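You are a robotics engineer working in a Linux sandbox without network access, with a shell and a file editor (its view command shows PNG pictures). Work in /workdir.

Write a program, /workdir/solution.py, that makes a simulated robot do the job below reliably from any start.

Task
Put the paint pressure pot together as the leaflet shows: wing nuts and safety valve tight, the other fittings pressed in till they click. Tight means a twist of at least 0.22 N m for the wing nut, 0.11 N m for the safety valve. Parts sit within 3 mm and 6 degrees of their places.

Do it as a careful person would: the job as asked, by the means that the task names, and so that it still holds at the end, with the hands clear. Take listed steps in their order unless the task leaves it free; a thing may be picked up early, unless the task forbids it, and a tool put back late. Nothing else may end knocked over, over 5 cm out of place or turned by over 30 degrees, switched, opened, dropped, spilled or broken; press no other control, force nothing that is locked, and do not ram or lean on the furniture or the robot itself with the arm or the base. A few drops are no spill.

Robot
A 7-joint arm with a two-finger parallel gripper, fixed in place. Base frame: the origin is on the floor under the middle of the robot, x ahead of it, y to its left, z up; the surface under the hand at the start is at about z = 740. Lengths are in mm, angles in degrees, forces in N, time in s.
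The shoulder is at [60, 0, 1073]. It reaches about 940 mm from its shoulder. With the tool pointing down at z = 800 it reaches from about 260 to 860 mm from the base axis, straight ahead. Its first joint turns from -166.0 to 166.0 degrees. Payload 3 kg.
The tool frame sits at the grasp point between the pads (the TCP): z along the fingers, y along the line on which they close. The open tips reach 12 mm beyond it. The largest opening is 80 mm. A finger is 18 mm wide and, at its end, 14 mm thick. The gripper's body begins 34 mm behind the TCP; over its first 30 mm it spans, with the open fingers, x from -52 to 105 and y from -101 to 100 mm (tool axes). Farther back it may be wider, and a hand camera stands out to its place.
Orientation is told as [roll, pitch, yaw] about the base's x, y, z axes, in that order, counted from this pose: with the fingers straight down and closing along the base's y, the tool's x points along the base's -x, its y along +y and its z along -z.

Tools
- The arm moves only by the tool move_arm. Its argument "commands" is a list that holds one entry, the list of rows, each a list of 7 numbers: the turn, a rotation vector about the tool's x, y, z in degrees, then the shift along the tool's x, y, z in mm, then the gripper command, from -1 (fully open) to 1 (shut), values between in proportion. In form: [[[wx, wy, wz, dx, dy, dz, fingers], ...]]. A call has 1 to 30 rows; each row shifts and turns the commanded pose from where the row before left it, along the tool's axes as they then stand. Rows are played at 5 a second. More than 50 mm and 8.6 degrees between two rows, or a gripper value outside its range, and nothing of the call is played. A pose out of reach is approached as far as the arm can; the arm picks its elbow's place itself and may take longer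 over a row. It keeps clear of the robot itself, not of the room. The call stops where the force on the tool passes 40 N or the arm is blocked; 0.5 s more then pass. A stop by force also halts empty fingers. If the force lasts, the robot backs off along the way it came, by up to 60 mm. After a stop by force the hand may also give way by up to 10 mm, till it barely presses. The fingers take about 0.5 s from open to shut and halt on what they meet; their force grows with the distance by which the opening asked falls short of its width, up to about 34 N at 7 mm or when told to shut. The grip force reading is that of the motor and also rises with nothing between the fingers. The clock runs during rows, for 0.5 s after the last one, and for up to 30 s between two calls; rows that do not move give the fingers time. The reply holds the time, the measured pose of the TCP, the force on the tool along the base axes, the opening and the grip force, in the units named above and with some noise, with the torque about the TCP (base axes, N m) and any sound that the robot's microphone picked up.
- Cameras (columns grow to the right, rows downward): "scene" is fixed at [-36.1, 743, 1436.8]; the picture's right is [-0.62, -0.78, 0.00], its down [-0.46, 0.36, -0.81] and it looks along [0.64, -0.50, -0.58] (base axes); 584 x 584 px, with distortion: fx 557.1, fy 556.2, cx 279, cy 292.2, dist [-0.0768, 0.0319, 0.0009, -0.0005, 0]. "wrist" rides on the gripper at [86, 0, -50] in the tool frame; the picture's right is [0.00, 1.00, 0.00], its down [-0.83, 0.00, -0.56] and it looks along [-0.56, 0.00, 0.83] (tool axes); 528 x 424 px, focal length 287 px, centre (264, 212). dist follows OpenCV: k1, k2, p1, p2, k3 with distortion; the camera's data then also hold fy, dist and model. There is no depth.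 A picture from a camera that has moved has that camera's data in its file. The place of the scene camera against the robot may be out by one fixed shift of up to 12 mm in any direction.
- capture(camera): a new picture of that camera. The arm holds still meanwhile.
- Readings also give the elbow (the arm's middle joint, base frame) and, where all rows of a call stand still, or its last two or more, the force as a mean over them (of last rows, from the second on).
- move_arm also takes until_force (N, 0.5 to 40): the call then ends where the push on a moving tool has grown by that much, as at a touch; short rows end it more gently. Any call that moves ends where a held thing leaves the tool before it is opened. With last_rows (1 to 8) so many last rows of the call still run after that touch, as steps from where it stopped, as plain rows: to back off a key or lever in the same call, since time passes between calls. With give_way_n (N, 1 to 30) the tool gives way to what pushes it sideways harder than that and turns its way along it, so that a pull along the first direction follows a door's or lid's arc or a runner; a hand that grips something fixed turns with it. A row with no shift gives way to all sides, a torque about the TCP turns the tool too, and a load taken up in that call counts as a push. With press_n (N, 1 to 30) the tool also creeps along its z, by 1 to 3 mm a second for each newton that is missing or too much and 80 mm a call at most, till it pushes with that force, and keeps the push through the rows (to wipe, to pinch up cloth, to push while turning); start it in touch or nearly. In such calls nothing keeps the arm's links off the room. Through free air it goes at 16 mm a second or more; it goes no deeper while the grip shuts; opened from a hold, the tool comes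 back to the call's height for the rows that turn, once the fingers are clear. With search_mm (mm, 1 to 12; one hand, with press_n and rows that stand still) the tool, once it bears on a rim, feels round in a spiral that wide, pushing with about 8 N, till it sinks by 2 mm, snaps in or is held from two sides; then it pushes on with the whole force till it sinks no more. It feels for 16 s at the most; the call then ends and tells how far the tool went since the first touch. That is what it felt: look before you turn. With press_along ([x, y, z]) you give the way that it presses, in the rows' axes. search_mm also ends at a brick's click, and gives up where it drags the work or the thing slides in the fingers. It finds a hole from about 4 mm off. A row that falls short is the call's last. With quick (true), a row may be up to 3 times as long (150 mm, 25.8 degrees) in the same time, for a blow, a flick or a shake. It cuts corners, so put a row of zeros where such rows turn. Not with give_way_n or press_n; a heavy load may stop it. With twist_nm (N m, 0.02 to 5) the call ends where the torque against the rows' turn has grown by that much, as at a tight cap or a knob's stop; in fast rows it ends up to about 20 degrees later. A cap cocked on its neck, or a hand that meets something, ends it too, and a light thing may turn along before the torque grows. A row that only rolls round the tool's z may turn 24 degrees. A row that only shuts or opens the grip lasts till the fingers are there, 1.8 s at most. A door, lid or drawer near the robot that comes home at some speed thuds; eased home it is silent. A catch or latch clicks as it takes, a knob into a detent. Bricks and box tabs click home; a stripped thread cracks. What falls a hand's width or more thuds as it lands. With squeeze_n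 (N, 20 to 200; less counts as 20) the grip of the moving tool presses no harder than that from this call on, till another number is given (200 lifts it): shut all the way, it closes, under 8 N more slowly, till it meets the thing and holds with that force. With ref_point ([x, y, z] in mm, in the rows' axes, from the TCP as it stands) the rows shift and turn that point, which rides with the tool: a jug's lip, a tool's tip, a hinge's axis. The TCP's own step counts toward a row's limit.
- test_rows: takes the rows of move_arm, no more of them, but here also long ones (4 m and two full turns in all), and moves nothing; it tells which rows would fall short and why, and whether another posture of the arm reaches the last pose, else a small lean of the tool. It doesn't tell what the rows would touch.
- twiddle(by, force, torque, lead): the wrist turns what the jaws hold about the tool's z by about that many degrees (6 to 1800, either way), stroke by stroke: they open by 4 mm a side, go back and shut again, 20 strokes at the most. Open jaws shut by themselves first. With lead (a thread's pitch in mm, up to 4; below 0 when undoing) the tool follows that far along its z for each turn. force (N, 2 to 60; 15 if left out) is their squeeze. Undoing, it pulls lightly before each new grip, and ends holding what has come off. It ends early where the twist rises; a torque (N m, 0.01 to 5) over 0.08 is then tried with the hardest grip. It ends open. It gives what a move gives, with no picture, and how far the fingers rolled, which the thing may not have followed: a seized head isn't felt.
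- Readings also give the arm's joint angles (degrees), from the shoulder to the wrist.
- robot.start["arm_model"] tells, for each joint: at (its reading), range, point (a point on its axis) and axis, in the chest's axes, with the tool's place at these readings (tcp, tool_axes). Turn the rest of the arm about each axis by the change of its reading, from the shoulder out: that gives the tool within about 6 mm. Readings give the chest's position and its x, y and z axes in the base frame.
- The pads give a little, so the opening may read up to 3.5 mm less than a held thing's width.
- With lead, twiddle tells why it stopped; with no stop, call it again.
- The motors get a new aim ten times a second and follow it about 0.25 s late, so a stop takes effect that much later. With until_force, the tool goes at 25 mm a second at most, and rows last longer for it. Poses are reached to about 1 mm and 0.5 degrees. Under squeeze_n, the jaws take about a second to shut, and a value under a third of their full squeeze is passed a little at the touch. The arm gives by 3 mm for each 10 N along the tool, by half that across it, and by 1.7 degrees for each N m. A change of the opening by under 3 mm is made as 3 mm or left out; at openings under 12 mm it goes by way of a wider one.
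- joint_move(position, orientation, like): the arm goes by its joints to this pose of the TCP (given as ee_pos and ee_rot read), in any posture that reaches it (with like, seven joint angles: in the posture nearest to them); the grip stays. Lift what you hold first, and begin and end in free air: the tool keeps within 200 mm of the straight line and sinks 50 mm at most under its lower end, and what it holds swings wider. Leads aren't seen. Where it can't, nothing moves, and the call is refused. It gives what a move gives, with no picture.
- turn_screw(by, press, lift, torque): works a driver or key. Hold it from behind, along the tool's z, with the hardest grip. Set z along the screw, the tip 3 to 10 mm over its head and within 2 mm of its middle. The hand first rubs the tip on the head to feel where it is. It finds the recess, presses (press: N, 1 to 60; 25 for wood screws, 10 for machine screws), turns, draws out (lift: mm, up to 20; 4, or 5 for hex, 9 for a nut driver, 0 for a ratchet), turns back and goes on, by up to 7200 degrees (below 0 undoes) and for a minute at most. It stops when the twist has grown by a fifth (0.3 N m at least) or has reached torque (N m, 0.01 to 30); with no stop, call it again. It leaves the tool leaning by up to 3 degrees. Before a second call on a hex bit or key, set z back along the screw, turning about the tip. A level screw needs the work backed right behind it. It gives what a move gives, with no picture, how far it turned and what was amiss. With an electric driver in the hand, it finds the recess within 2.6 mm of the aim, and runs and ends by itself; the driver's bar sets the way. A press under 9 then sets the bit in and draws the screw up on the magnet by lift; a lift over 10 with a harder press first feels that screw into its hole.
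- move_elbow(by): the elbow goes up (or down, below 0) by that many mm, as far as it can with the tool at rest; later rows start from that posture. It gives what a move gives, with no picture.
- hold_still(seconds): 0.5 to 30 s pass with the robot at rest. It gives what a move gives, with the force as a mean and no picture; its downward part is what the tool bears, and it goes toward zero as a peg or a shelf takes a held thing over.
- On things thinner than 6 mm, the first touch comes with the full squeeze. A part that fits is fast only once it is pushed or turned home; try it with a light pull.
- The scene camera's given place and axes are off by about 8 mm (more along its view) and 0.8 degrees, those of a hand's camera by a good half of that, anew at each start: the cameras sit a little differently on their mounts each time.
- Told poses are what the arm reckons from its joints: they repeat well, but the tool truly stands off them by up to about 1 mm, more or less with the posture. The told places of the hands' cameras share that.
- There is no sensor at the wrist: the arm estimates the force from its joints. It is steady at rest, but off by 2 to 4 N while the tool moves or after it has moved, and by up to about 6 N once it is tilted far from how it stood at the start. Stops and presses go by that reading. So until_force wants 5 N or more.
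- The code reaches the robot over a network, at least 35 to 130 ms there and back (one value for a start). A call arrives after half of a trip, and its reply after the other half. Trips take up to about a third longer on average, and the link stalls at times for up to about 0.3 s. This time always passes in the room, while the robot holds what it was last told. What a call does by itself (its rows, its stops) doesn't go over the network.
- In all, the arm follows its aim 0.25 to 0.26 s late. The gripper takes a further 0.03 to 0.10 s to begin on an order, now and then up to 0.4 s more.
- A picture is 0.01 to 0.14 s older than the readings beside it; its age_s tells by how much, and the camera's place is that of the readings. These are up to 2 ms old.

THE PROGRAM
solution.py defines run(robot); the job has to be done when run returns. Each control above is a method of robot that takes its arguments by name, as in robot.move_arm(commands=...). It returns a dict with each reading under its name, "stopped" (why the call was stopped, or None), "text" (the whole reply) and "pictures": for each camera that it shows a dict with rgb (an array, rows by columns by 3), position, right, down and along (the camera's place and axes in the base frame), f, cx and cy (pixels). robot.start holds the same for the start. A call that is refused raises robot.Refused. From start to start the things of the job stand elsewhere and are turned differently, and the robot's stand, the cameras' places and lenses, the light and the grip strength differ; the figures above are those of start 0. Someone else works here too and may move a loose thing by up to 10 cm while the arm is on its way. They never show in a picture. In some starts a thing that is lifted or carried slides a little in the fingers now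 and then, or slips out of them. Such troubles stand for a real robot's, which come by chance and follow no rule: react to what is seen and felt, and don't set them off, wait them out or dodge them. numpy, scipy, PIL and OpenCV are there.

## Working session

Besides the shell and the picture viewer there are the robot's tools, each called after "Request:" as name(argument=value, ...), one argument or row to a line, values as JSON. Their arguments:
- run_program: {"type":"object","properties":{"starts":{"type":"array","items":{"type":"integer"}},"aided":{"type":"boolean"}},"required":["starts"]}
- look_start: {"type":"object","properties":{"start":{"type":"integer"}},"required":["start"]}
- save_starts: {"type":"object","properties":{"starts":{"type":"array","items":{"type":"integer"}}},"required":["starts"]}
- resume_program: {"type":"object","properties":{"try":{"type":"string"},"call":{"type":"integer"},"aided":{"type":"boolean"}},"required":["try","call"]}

Start 0 reads:
time_s: 0.0
ee_pos: [551.4, -97.1, 1147.2]
ee_rot: [0.0, 0.0, 0.0]
ft_force: [0.0, 0.0, 0.0]
wrist_torque: [0.0, 0.0, 0.0]
opening: 79.9
gripper_force: 0.0
joint angles: [-8.8, -10.7, -2.2, 119.3, -0.4, 71.3, -10.8]
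elbow: [82.1, -7.1, 1399.0]
chest position: [-0.1, -0.1, 1073.1]
chest axes: [[1.0, 0.0, 0.0], [0.0, 1.0, 0.0], [0.0, 0.0, 1.0]]
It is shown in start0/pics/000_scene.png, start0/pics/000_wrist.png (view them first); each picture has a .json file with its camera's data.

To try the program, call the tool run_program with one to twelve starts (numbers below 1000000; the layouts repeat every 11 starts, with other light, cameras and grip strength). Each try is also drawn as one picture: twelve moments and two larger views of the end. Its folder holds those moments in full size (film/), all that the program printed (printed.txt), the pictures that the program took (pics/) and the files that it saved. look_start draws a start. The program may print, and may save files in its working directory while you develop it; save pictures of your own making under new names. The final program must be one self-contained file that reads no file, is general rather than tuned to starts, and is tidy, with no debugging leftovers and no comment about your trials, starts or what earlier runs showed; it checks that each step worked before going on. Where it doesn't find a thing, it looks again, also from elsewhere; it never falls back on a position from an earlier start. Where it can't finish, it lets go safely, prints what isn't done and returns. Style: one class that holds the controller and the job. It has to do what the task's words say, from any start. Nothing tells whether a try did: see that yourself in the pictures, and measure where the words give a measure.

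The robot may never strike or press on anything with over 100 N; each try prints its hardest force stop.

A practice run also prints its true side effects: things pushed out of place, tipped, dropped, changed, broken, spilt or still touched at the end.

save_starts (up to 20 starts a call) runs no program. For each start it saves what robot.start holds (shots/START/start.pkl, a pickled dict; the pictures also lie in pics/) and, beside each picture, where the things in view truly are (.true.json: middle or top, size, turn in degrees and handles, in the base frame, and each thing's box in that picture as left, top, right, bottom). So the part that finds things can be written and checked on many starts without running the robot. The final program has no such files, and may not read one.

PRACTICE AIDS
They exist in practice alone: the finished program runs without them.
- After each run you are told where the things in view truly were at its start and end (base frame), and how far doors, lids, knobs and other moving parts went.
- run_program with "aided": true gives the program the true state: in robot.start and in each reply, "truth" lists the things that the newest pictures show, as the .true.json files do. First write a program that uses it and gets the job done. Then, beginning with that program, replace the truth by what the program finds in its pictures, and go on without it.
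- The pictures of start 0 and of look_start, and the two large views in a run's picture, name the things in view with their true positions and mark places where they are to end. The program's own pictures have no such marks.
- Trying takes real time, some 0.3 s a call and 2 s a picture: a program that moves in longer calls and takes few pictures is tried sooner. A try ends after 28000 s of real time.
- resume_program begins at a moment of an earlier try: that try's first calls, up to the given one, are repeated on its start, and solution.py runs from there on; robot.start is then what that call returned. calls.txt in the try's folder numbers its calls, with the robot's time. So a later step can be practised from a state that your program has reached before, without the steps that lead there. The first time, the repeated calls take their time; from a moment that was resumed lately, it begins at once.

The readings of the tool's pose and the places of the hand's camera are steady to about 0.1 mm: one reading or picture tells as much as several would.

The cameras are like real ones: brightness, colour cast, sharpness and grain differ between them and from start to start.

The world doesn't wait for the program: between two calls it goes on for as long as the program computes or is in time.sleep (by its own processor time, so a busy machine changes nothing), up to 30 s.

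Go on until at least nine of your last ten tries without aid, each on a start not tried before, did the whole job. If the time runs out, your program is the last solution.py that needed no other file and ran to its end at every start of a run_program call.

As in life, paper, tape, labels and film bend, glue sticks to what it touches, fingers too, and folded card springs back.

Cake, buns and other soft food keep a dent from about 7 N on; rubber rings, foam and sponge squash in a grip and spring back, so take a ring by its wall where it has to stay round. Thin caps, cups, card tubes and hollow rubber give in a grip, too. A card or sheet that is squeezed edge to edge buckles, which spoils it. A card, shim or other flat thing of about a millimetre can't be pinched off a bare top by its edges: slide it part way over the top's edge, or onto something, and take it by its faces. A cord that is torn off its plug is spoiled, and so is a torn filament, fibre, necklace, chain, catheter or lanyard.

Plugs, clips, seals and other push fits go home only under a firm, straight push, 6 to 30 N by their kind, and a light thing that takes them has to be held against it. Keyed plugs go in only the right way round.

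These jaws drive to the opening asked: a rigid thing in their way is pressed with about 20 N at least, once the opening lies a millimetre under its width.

```bash
cd /workdir; ls -laR . | head -50; cat start0/pics/*.json; nproc; python3 -c "import cv2, scipy, numpy; print(cv2.__version__, scipy.__version__, numpy.__version__)"; pip list 2>/dev/null
```

```text
.:
total 16
drwxr-xr-x  4 agent agent 4096 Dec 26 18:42 .
drwxr-xr-x 22 root  root  4096 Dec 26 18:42 ..
drwxr-xr-x  2 agent agent 4096 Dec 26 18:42 pics
drwxr-xr-x  3 agent agent 4096 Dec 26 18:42 start0

./pics:
total 8
drwxr-xr-x 2 agent agent 4096 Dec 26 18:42 .
drwxr-xr-x 4 agent agent 4096 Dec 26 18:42 ..

./start0:
total 12
drwxr-xr-x 3 agent agent 4096 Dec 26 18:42 .
drwxr-xr-x 4 agent agent 4096 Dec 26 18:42 ..
drwxr-xr-x 2 agent agent 4096 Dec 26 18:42 pics

./start0/pics:
total 828
drwxr-xr-x 2 agent agent   4096 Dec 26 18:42 .
drwxr-xr-x 3 agent agent   4096 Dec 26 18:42 ..
-rw-r--r-- 1 agent agent    276 Jan  1  1970 000_scene.json
-rw-r--r-- 1 agent agent 499125 Jan  1  1970 000_scene.png
-rw-r--r-- 1 agent agent    192 Jan  1  1970 000_wrist.json
-rw-r--r-- 1 agent agent 328792 Jan  1  1970 000_wrist.png
{"position": [-36.1, 743.0, 1436.8], "right": [-0.6208, -0.7839, 0.0], "down": [-0.4566, 0.3616, -0.8129], "along": [0.6373, -0.5047, -0.5824], "f": 557.1, "cx": 279.0, "cy": 292.2, "fy": 556.2, "dist": [-0.0768, 0.0319, 0.0009, -0.0005, 0], "model": "radial", "age_s": 0.024}{"position": [464.0, -97.3, 1196.9], "right": [-0.0011, 1.0, 0.0004], "down": [0.8282, 0.0007, 0.5605], "along": [0.5605, 0.001, -0.8282], "f": 286.6, "cx": 264.0, "cy": 212.0, "age_s": 0.044}2
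4.12.0 1.16.1 2.3.5
```

View /workdir/start0/pics/000_scene.png

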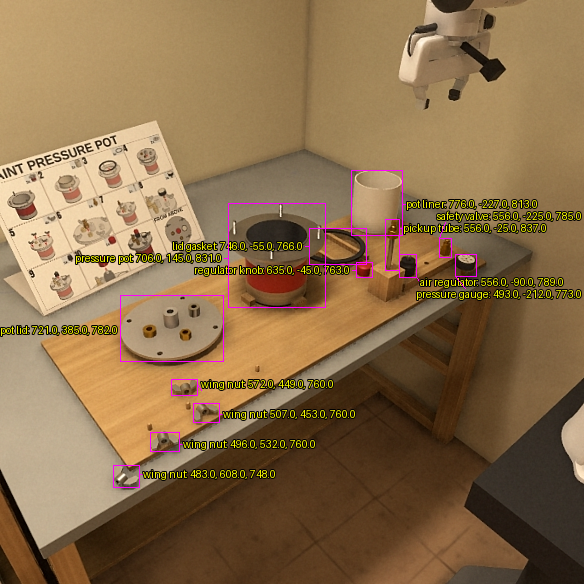

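View /workdir/start0/pics/000_wrist.png

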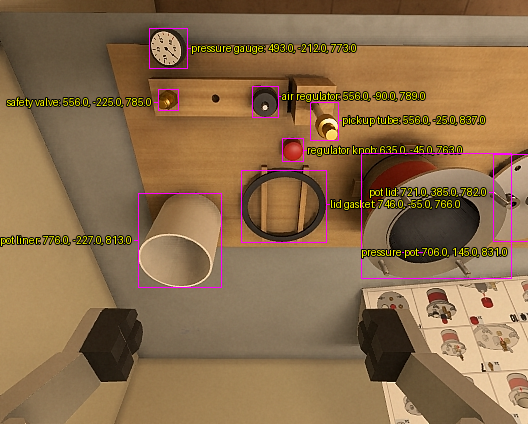

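Request:
save_starts(
  starts=[0,1,2,3,4,5,6,7,8,9,10],
)

```text
shots/0: start.pkl, pics/000_scene.true.json, pics/000_wrist.true.json
shots/1: start.pkl, pics/000_scene.true.json, pics/000_wrist.true.json
shots/2: start.pkl, pics/000_scene.true.json, pics/000_wrist.true.json
shots/3: start.pkl, pics/000_scene.true.json, pics/000_wrist.true.json
shots/4: start.pkl, pics/000_scene.true.json, pics/000_wrist.true.json
shots/5: start.pkl, pics/000_scene.true.json, pics/000_wrist.true.json
shots/6: start.pkl, pics/000_scene.true.json, pics/000_wrist.true.json
shots/7: start.pkl, pics/000_scene.true.json, pics/000_wrist.true.json
shots/8: start.pkl, pics/000_scene.true.json, pics/000_wrist.true.json
shots/9: start.pkl, pics/000_scene.true.json, pics/000_wrist.true.json
shots/10: start.pkl, pics/000_scene.true.json, pics/000_wrist.true.json
```

Request:
look_start(
  start=1,
)

```text
time_s: 0.0
ee_pos: [287.5, 391.0, 1139.1]
ee_rot: [-0.2, 0.1, -0.1]
ft_force: [0.0, 0.0, 0.0]
wrist_torque: [0.0, 0.0, 0.0]
opening: 80.2
gripper_force: 0.1
joint angles: [60.1, -18.8, -0.2, 128.6, -0.1, 70.4, 60.0]
elbow: [48.1, -21.1, 1399.0]
chest position: [0.0, -0.0, 1072.9]
chest axes: [[1.0, 0.0, 0.0], [0.0, 1.0, 0.0], [0.0, 0.0, 1.0]]
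pictures: runs/002_start1/pics/000_scene.png, runs/002_start1/pics/000_wrist.png
```

```bash
cd /workdir; cat shots/0/pics/000_scene.true.json; echo; cat shots/0/pics/000_wrist.true.json; echo; python3 -c "
import pickle
d=pickle.load(open('shots/0/start.pkl','rb'))
for k,v in d.items():
    if k=='pictures':
        for c,p in v.items(): print(c,{a:(b if a!='rgb' else b.shape) for a,b in p.items()})
    else: print(k,v)
"
python3 -c "
from PIL import Image
ims=[Image.open(f'shots/{i}/pics/000_scene.png') for i in range(11)]
print([i.size for i in ims])
W=Image.new('RGB',(584*3,584*2))
for k in range(6): W.paste(ims[k],((k%3)*584,(k//3)*584))
W.save('pics/sc_a.png')
W=Image.new('RGB',(584*3,584*2))
for k in range(5): W.paste(ims[k+6],((k%3)*584,(k//3)*584))
W.save('pics/sc_b.png')
ims=[Image.open(f'shots/{i}/pics/000_wrist.png') for i in range(11)]
W=Image.new('RGB',(528*4,424*3))
for k in range(11): W.paste(ims[k],((k%4)*528,(k//4)*424))
W.save('pics/wr.png')
"
```

```text
{"time_s": 0.0, "things": [{"name": "pot liner", "centre": [776.0, -227.0, 813.0], "size": [113.0, 113.0, 122.0], "yaw": 46.0, "tilt": 0, "foot_top_z": [752.0, 874.0], "box": [351, 170, 402, 235]}, {"name": "lid gasket", "centre": [746.0, -55.0, 766.0], "size": [152.0, 152.0, 5.0], "yaw": -90.0, "tilt": 0, "foot_top_z": [764.0, 769.0], "box": [309, 228, 366, 264]}, {"name": "pot lid", "centre": [721.0, 385.0, 782.0], "size": [190.0, 190.0, 36.0], "yaw": -90.0, "tilt": 0, "foot_top_z": [764.0, 800.0], "box": [120, 295, 223, 361]}, {"name": "wing nut", "centre": [496.0, 532.0, 760.0], "size": [42.0, 17.0, 22.0], "yaw": -108.0, "tilt": 90, "foot_top_z": [752.0, 769.0], "box": [150, 432, 179, 451]}, {"name": "wing nut", "centre": [507.0, 453.0, 760.0], "size": [42.0, 17.0, 22.0], "yaw": -92.0, "tilt": 90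, "foot_top_z": [752.0, 769.0], "box": [193, 403, 219, 422]}, {"name": "wing nut", "centre": [572.0, 449.0, 760.0], "size": [42.0, 17.0, 22.0], "yaw": 73.0, "tilt": 90, "foot_top_z": [752.0, 769.0], "box": [171, 379, 197, 395]}, {"name": "wing nut", "centre": [483.0, 608.0, 748.0], "size": [42.0, 17.0, 22.0], "yaw": 17.0, "tilt": 90, "foot_top_z": [740.0, 757.0], "box": [113, 465, 139, 487]}, {"name": "pickup tube", "centre": [556.0, -25.0, 837.0], "size": [22.0, 22.0, 171.0], "yaw": -90.0, "tilt": 0, "foot_top_z": [752.0, 923.0], "box": [385, 219, 399, 270]}, {"name": "air regulator", "centre": [556.0, -90.0, 789.0], "size": [36.0, 36.0, 62.0], "yaw": -90.0, "tilt": 0, "foot_top_z": [758.0, 820.0], "box": [399, 254, 416, 277]}, {"name": "regulator knob", "centre": [635.0, -45.0, 763.0], "size": [32.0, 32.0, 23.0], "yaw": 84.0, "tilt": 0, "foot_top_z": [752.0, 775.0], "box": [356, 262, 372, 277]}, {"name": "pressure gauge", "centre": [493.0, -212.0, 773.0], "size": [42.0, 42.0, 42.0], "yaw": -177.0, "tilt": 0, "foot_top_z": [752.0, 794.0], "box": [455, 254, 476, 276]}, {"name": "safety valve", "centre": [556.0, -225.0, 785.0], "size": [25.0, 22.0, 48.0], "yaw": -90.0, "tilt": 0, "foot_top_z": [761.0, 809.0], "box": [439, 238, 451, 257]}, {"name": "pressure pot", "centre": [706.0, 145.0, 831.0], "size": [190.0, 190.0, 158.0], "yaw": -90.0, "tilt": 0, "foot_top_z": [752.0, 910.0], "box": [228, 203, 325, 307]}]}
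{"time_s": 0.0, "things": [{"name": "pot liner", "centre": [776.0, -227.0, 813.0], "size": [113.0, 113.0, 122.0], "yaw": 46.0, "tilt": 0, "foot_top_z": [752.0, 874.0], "box": [138, 193, 221, 287]}, {"name": "lid gasket", "centre": [746.0, -55.0, 766.0], "size": [152.0, 152.0, 5.0], "yaw": -90.0, "tilt": 0, "foot_top_z": [764.0, 769.0], "box": [241, 170, 326, 242]}, {"name": "pot lid", "centre": [721.0, 385.0, 782.0], "size": [190.0, 190.0, 36.0], "yaw": -90.0, "tilt": 0, "foot_top_z": [764.0, 800.0], "box": [493, 154, 528, 241]}, {"name": "wing nut", "centre": [496.0, 532.0, 760.0], "size": [42.0, 17.0, 22.0], "yaw": -108.0, "tilt": 90, "foot_top_z": [752.0, 769.0]}, {"name": "wing nut", "centre": [507.0, 453.0, 760.0], "size": [42.0, 17.0, 22.0], "yaw": -92.0, "tilt": 90, "foot_top_z": [752.0, 769.0]}, {"name": "wing nut", "centre": [572.0, 449.0, 760.0], "size": [42.0, 17.0, 22.0], "yaw": 73.0, "tilt": 90, "foot_top_z": [752.0, 769.0]}, {"name": "wing nut", "centre": [483.0, 608.0, 748.0], "size": [42.0, 17.0, 22.0], "yaw": 17.0, "tilt": 90, "foot_top_z": [740.0, 757.0]}, {"name": "pickup tube", "centre": [556.0, -25.0, 837.0], "size": [22.0, 22.0, 171.0], "yaw": -90.0, "tilt": 0, "foot_top_z": [752.0, 923.0], "box": [310, 102, 338, 140]}, {"name": "air regulator", "centre": [556.0, -90.0, 789.0], "size": [36.0, 36.0, 62.0], "yaw": -90.0, "tilt": 0, "foot_top_z": [758.0, 820.0], "box": [252, 86, 278, 117]}, {"name": "regulator knob", "centre": [635.0, -45.0, 763.0], "size": [32.0, 32.0, 23.0], "yaw": 84.0, "tilt": 0, "foot_top_z": [752.0, 775.0], "box": [282, 138, 303, 161]}, {"name": "pressure gauge", "centre": [493.0, -212.0, 773.0], "size": [42.0, 42.0, 42.0], "yaw": -177.0, "tilt": 0, "foot_top_z": [752.0, 794.0], "box": [149, 28, 187, 68]}, {"name": "safety valve",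 "centre": [556.0, -225.0, 785.0], "size": [25.0, 22.0, 48.0], "yaw": -90.0, "tilt": 0, "foot_top_z": [761.0, 809.0], "box": [158, 89, 178, 110]}, {"name": "pressure pot", "centre": [706.0, 145.0, 831.0], "size": [190.0, 190.0, 158.0], "yaw": -90.0, "tilt": 0, "foot_top_z": [752.0, 910.0], "box": [361, 153, 511, 278]}]}
stopped None
text time_s: 0.0
ee_pos: [551.4, -97.1, 1147.2]
ee_rot: [0.0, 0.0, 0.0]
ft_force: [0.0, 0.0, 0.0]
wrist_torque: [0.0, 0.0, 0.0]
opening: 79.9
gripper_force: 0.0
joint angles: [-8.8, -10.7, -2.2, 119.3, -0.4, 71.3, -10.8]
elbow: [82.1, -7.1, 1399.0]
chest position: [-0.1, -0.1, 1073.1]
chest axes: [[1.0, 0.0, 0.0], [0.0, 1.0, 0.0], [0.0, 0.0, 1.0]]
time_s 0.0
ee_pos [551.4, -97.1, 1147.2]
ee_rot [0.0, 0.0, 0.0]
ft_force [0.0, 0.0, 0.0]
wrist_torque [0.0, 0.0, 0.0]
opening 79.9
gripper_force 0.0
joint angles [-8.8, -10.7, -2.2, 119.3, -0.4, 71.3, -10.8]
elbow [82.1, -7.1, 1399.0]
chest position [-0.1, -0.1, 1073.1]
chest axes [[1.0, 0.0, 0.0], [0.0, 1.0, 0.0], [0.0, 0.0, 1.0]]
scene {'position': array([ -36.1,  743. , 1436.8]), 'right': array([-0.6208, -0.7839,  0.    ]), 'down': array([-0.4566,  0.3616, -0.8129]), 'along': array([ 0.6373, -0.5047, -0.5824]), 'f': 557.1, 'cx': 279.0, 'cy': 292.2, 'fy': 556.2, 'dist': array([-0.0768,  0.0319,  0.0009, -0.0005,  0.    ]), 'model': 'radial', 'age_s': 0.024, 'rgb': (584, 584, 3)}
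wrist {'position': array([ 464. ,  -97.3, 1196.9]), 'right': array([-1.1e-03,  1.0e+00,  4.0e-04]), 'down': array([8.282e-01, 7.000e-04, 5.605e-01]), 'along': array([ 0.5605,  0.001 , -0.8282]), 'f': 286.6, 'cx': 264.0, 'cy': 212.0, 'age_s': 0.044, 'rgb': (424, 528, 3)}
arm_model {'at': [-8.77, -10.68, -2.25, 119.33, -0.44, 71.34, -10.85], 'range': [[-164.0, 164.0], [-99.0, 99.0], [-164.0, 164.0], [6.0, 174.0], [-164.0, 164.0], [-33.0, 179.0], [-209.0, 119.0]], 'point': [[60.0, 0.0, 0.0], [60.0, 0.0, 0.0], [2.1, 8.9, 310.5], [81.7, -6.6, 325.8], [464.8, -80.6, 281.1], [464.8, -80.6, 281.1], [551.3, -97.2, 174.1]], 'axis': [[0.0, 0.0, 1.0], [0.1525, 0.9883, 0.0], [-0.1832, 0.0283, 0.9827], [0.1905, 0.9817, 0.0073], [0.9306, -0.1782, -0.3199], [0.1881, 0.9822, 0.0], [0.0001, 0.0, -1.0]], 'slides': [False, False, False, False, False, False, False], 'tcp': [551.3, -97.2, 74.1], 'tool_axes': [[-1.0, -0.0001, -0.0001], [-0.0001, 1.0, 0.0], [0.0001, 0.0, -1.0]]}
[(584, 584), (584, 584), (584, 584), (584, 584), (584, 584), (584, 584), (584, 584), (584, 584), (584, 584), (584, 584), (584, 584)]
```

View /workdir/pics/sc_a.png

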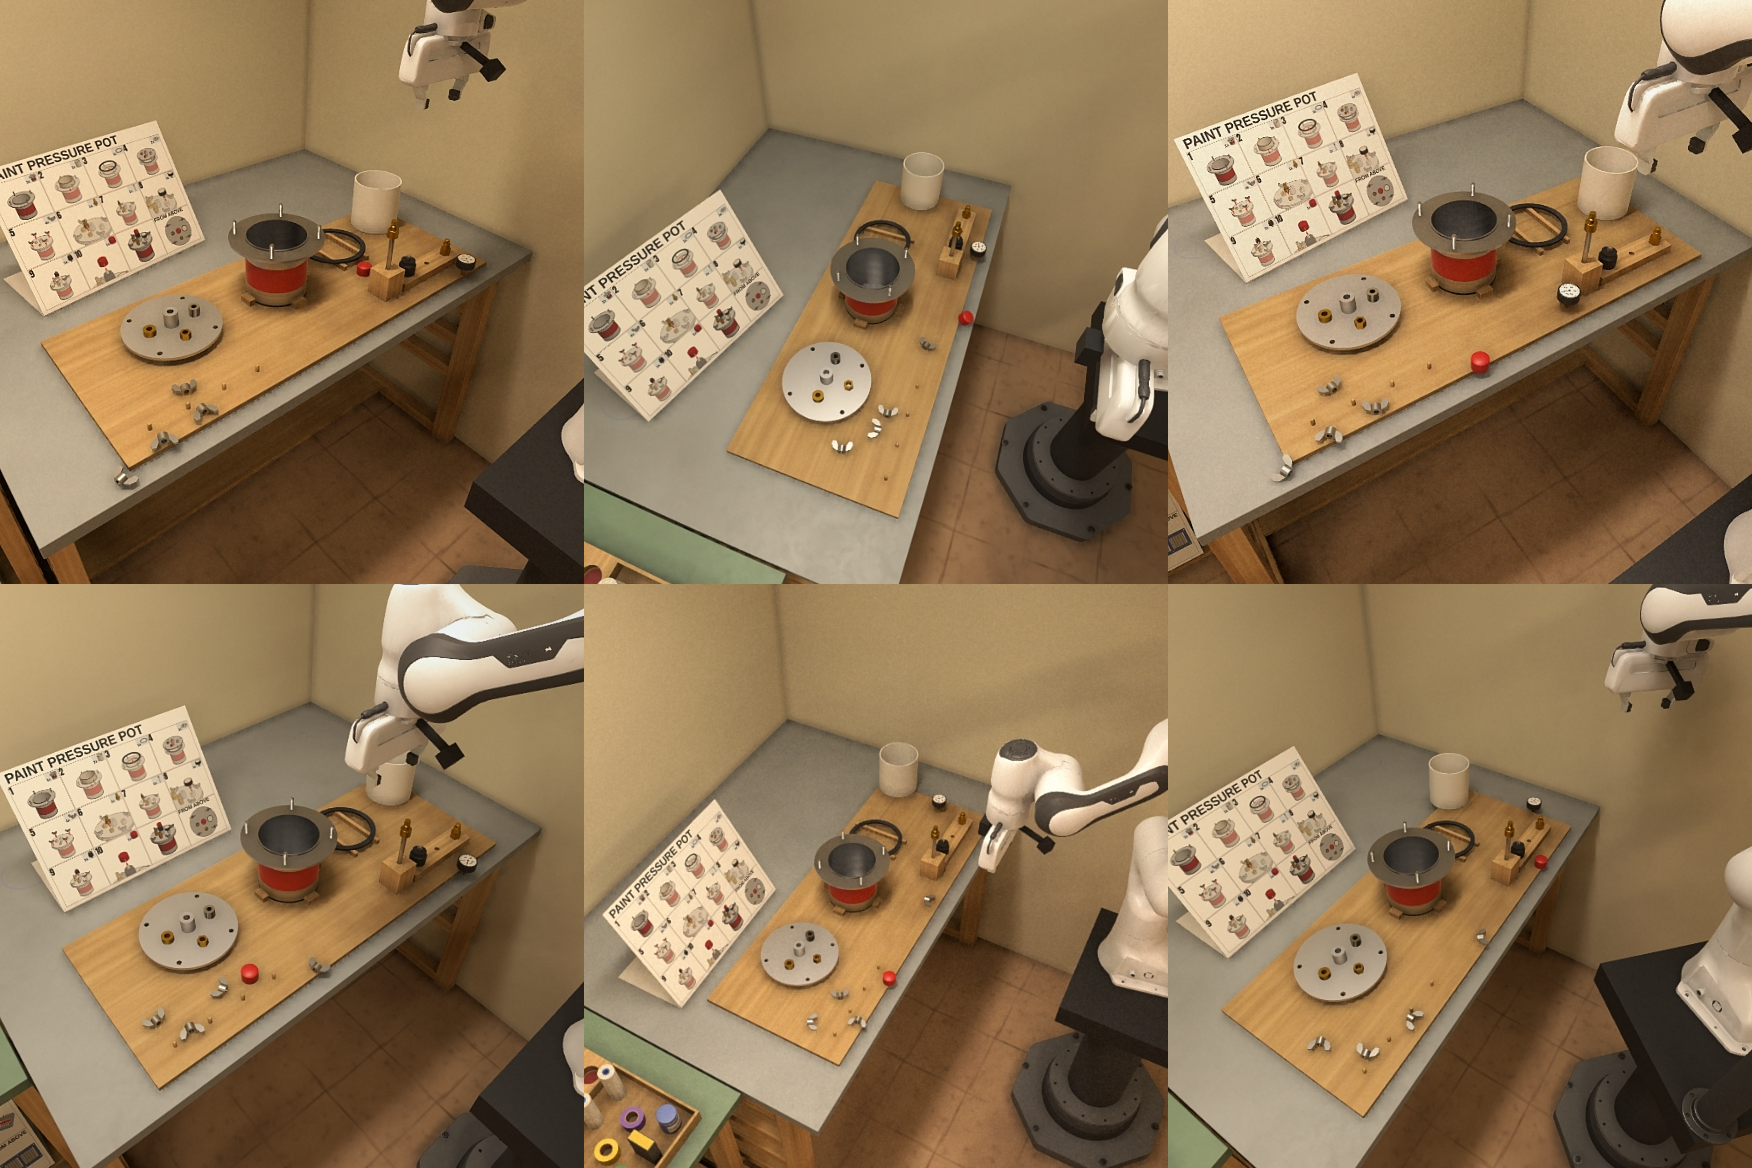

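View /workdir/pics/sc_b.png

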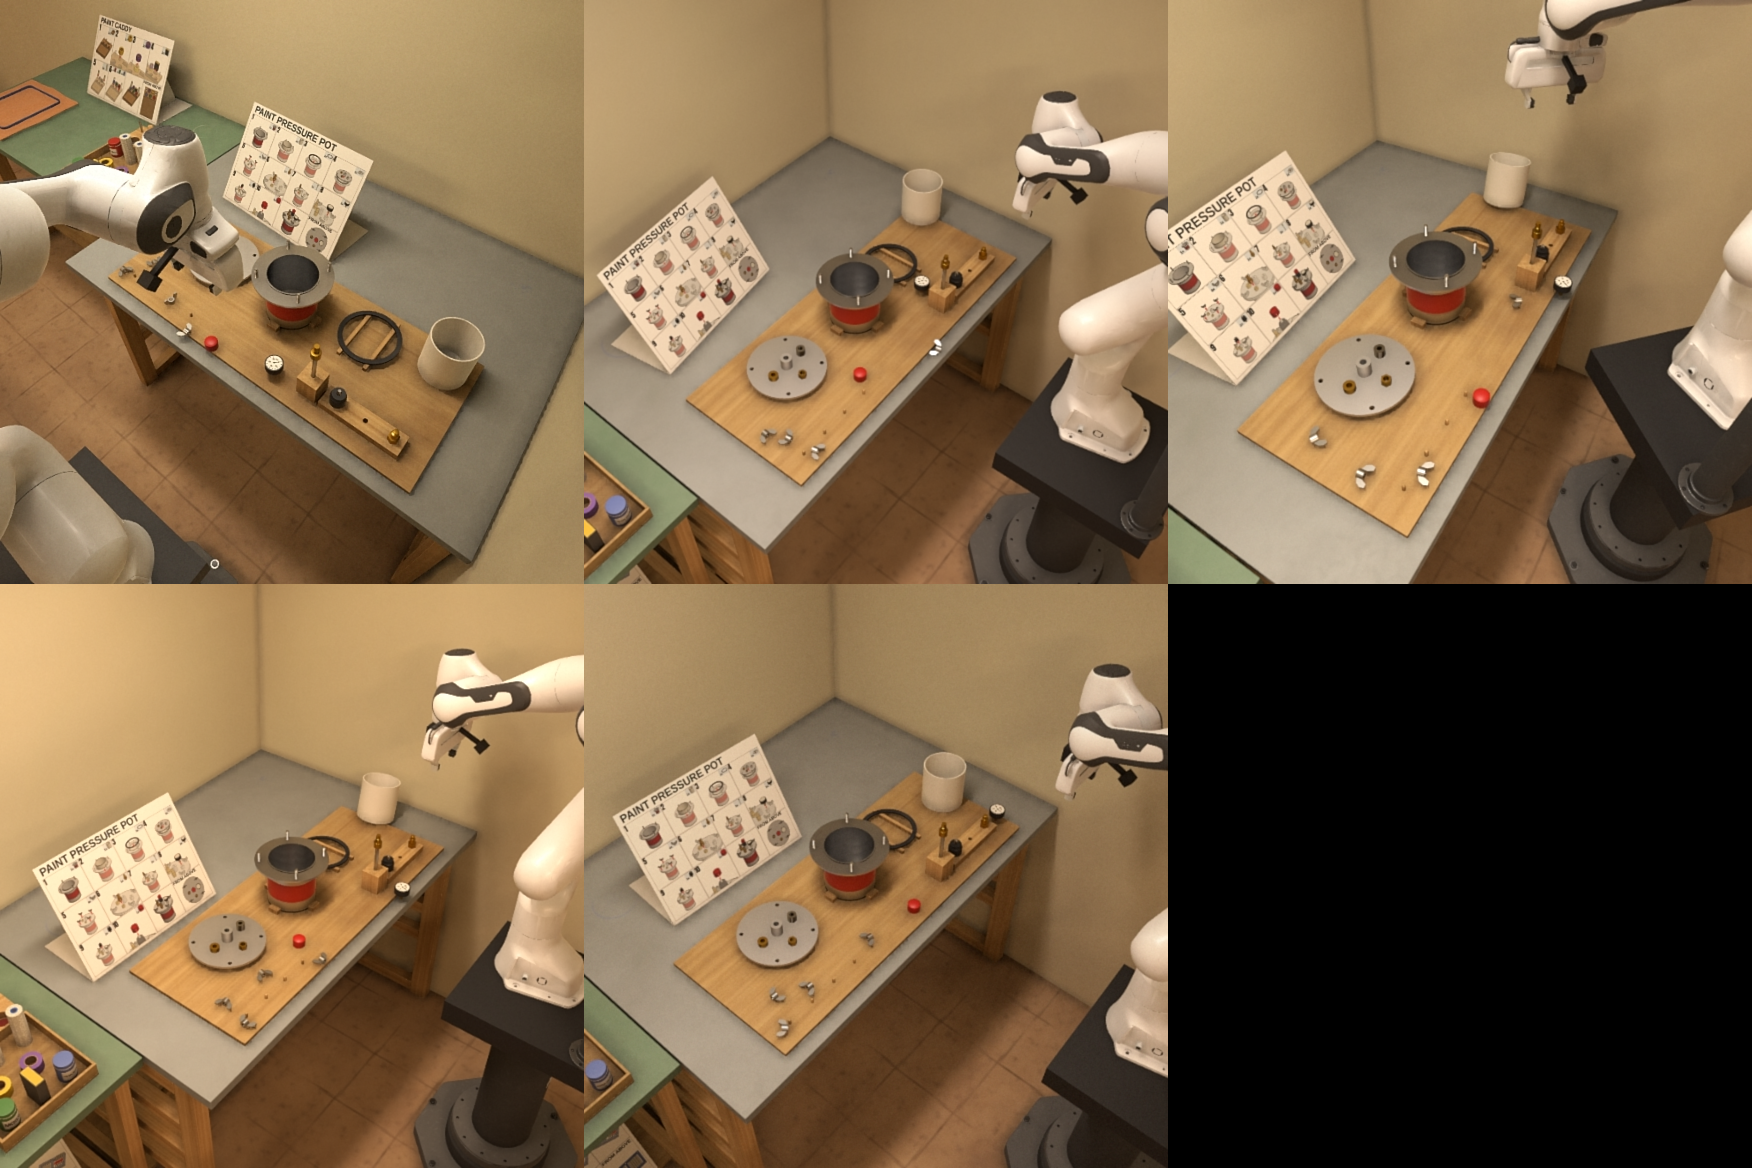

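View /workdir/pics/wr.png

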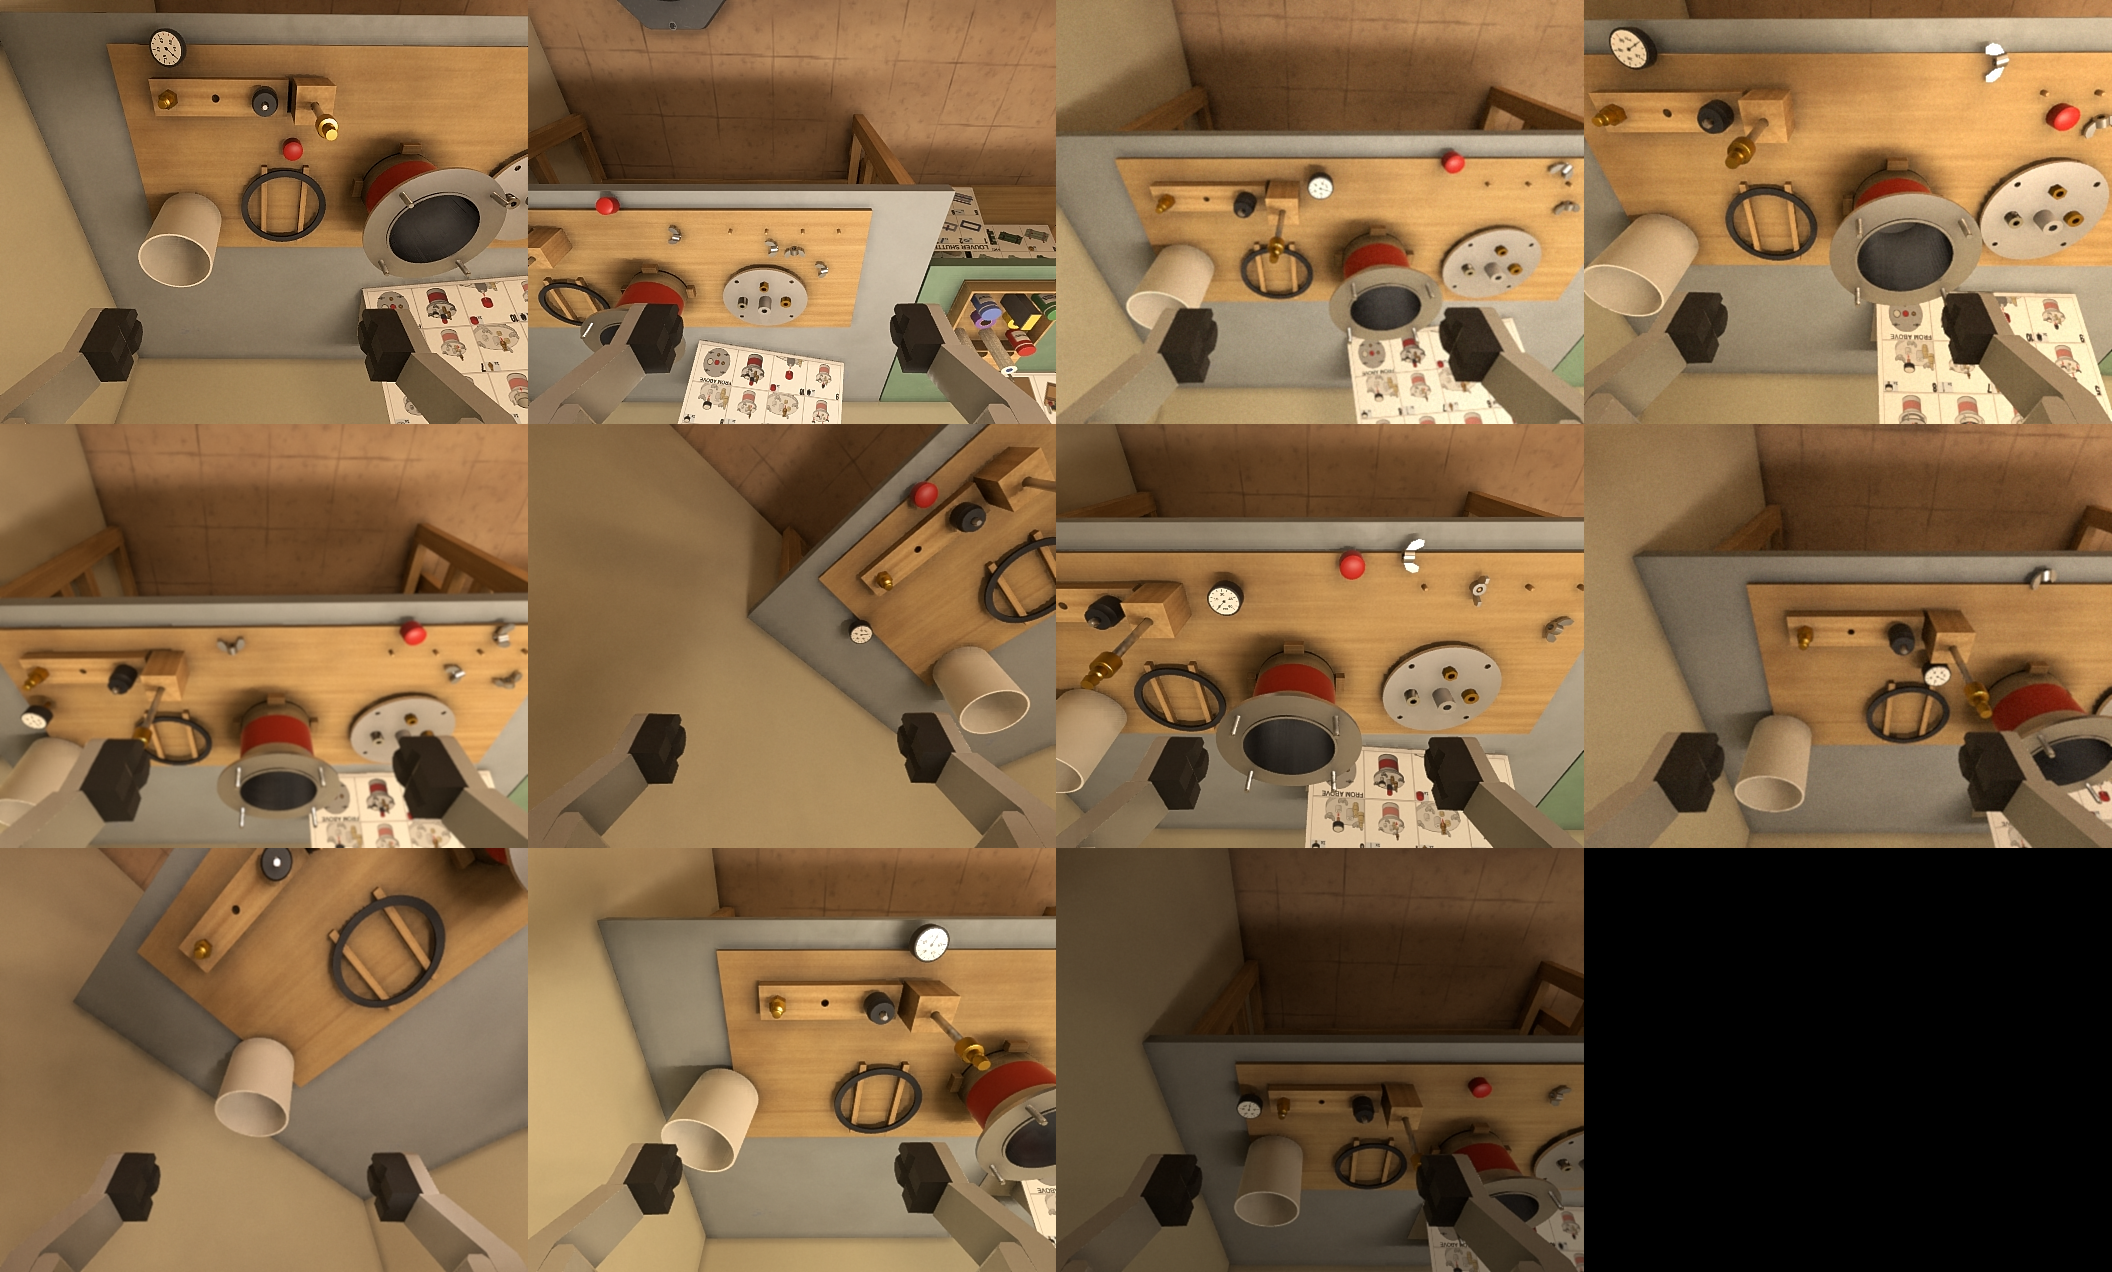

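```bash
cd /workdir; python3 -c "
import json,pickle,numpy as np
for i in range(11):
    d=pickle.load(open(f'shots/{i}/start.pkl','rb'))
    th={}
    for c in ['scene','wrist']:
        for t in json.load(open(f'shots/{i}/pics/000_{c}.true.json'))['things']:
            th[(t['name'],tuple(t['centre']))]=t
    print('== start',i,d['ee_pos'],d['ee_rot'],d['joint angles'],d['chest position'],d['pictures']['scene']['position'], d['pictures']['wrist']['f'])
    pot=[t for t in th.values() if t['name']=='pressure pot'][0]
    a=np.radians(pot['yaw']+90);R=np.array([[np.cos(a),np.sin(a)],[-np.sin(a),np.cos(a)]])
    for t in th.values():
        rel=R@(np.array(t['centre'][:2])-pot['centre'][:2])
        print('  %-16s'%t['name'],t['centre'],'r=%.0f'%np.hypot(t['centre'][0]-60,t['centre'][1]),'rel',rel.round(0),'yaw',t['yaw'],'tilt',t['tilt'],t['foot_top_z'], [k for k in t if k not in ('name','centre','size','yaw','tilt','foot_top_z','box')])
"
```

```text
== start 0 [551.4, -97.1, 1147.2] [0.0, 0.0, 0.0] [-8.8, -10.7, -2.2, 119.3, -0.4, 71.3, -10.8] [-0.1, -0.1, 1073.1] [ -36.1  743.  1436.8] 286.6
  pot liner        [776.0, -227.0, 813.0] r=751 rel [  70. -372.] yaw 46.0 tilt 0 [752.0, 874.0] []
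  lid gasket       [746.0, -55.0, 766.0] r=688 rel [  40. -200.] yaw -90.0 tilt 0 [764.0, 769.0] []
  pot lid          [721.0, 385.0, 782.0] r=765 rel [ 15. 240.] yaw -90.0 tilt 0 [764.0, 800.0] []
  wing nut         [496.0, 532.0, 760.0] r=688 rel [-210.  387.] yaw -108.0 tilt 90 [752.0, 769.0] []
  wing nut         [507.0, 453.0, 760.0] r=636 rel [-199.  308.] yaw -92.0 tilt 90 [752.0, 769.0] []
  wing nut         [572.0, 449.0, 760.0] r=681 rel [-134.  304.] yaw 73.0 tilt 90 [752.0, 769.0] []
  wing nut         [483.0, 608.0, 748.0] r=741 rel [-223.  463.] yaw 17.0 tilt 90 [740.0, 757.0] []
  pickup tube      [556.0, -25.0, 837.0] r=497 rel [-150. -170.] yaw -90.0 tilt 0 [752.0, 923.0] []
  air regulator    [556.0, -90.0, 789.0] r=504 rel [-150. -235.] yaw -90.0 tilt 0 [758.0, 820.0] []
  regulator knob   [635.0, -45.0, 763.0] r=577 rel [ -71. -190.] yaw 84.0 tilt 0 [752.0, 775.0] []
  pressure gauge   [493.0, -212.0, 773.0] r=482 rel [-213. -357.] yaw -177.0 tilt 0 [752.0, 794.0] []
  safety valve     [556.0, -225.0, 785.0] r=545 rel [-150. -370.] yaw -90.0 tilt 0 [761.0, 809.0] []
  pressure pot     [706.0, 145.0, 831.0] r=662 rel [0. 0.] yaw -90.0 tilt 0 [752.0, 910.0] []
== start 1 [287.5, 391.0, 1139.1] [-0.2, 0.1, -0.1] [60.1, -18.8, -0.2, 128.6, -0.1, 70.4, 60.0] [0.0, -0.0, 1072.9] [ 485.7  779.9 1696.4] 286.6Traceback (most recent call last):
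  File "<string>", line 10, in <module>
    pot=[t for t in th.values() if t['name']=='pressure pot'][0]
        ~~~~~~~~~~~~~~~~~~~~~~~~~~~~~~~~~~~~~~~~~~~~~~~~~~~~~^^^
IndexError: list index out of range
```

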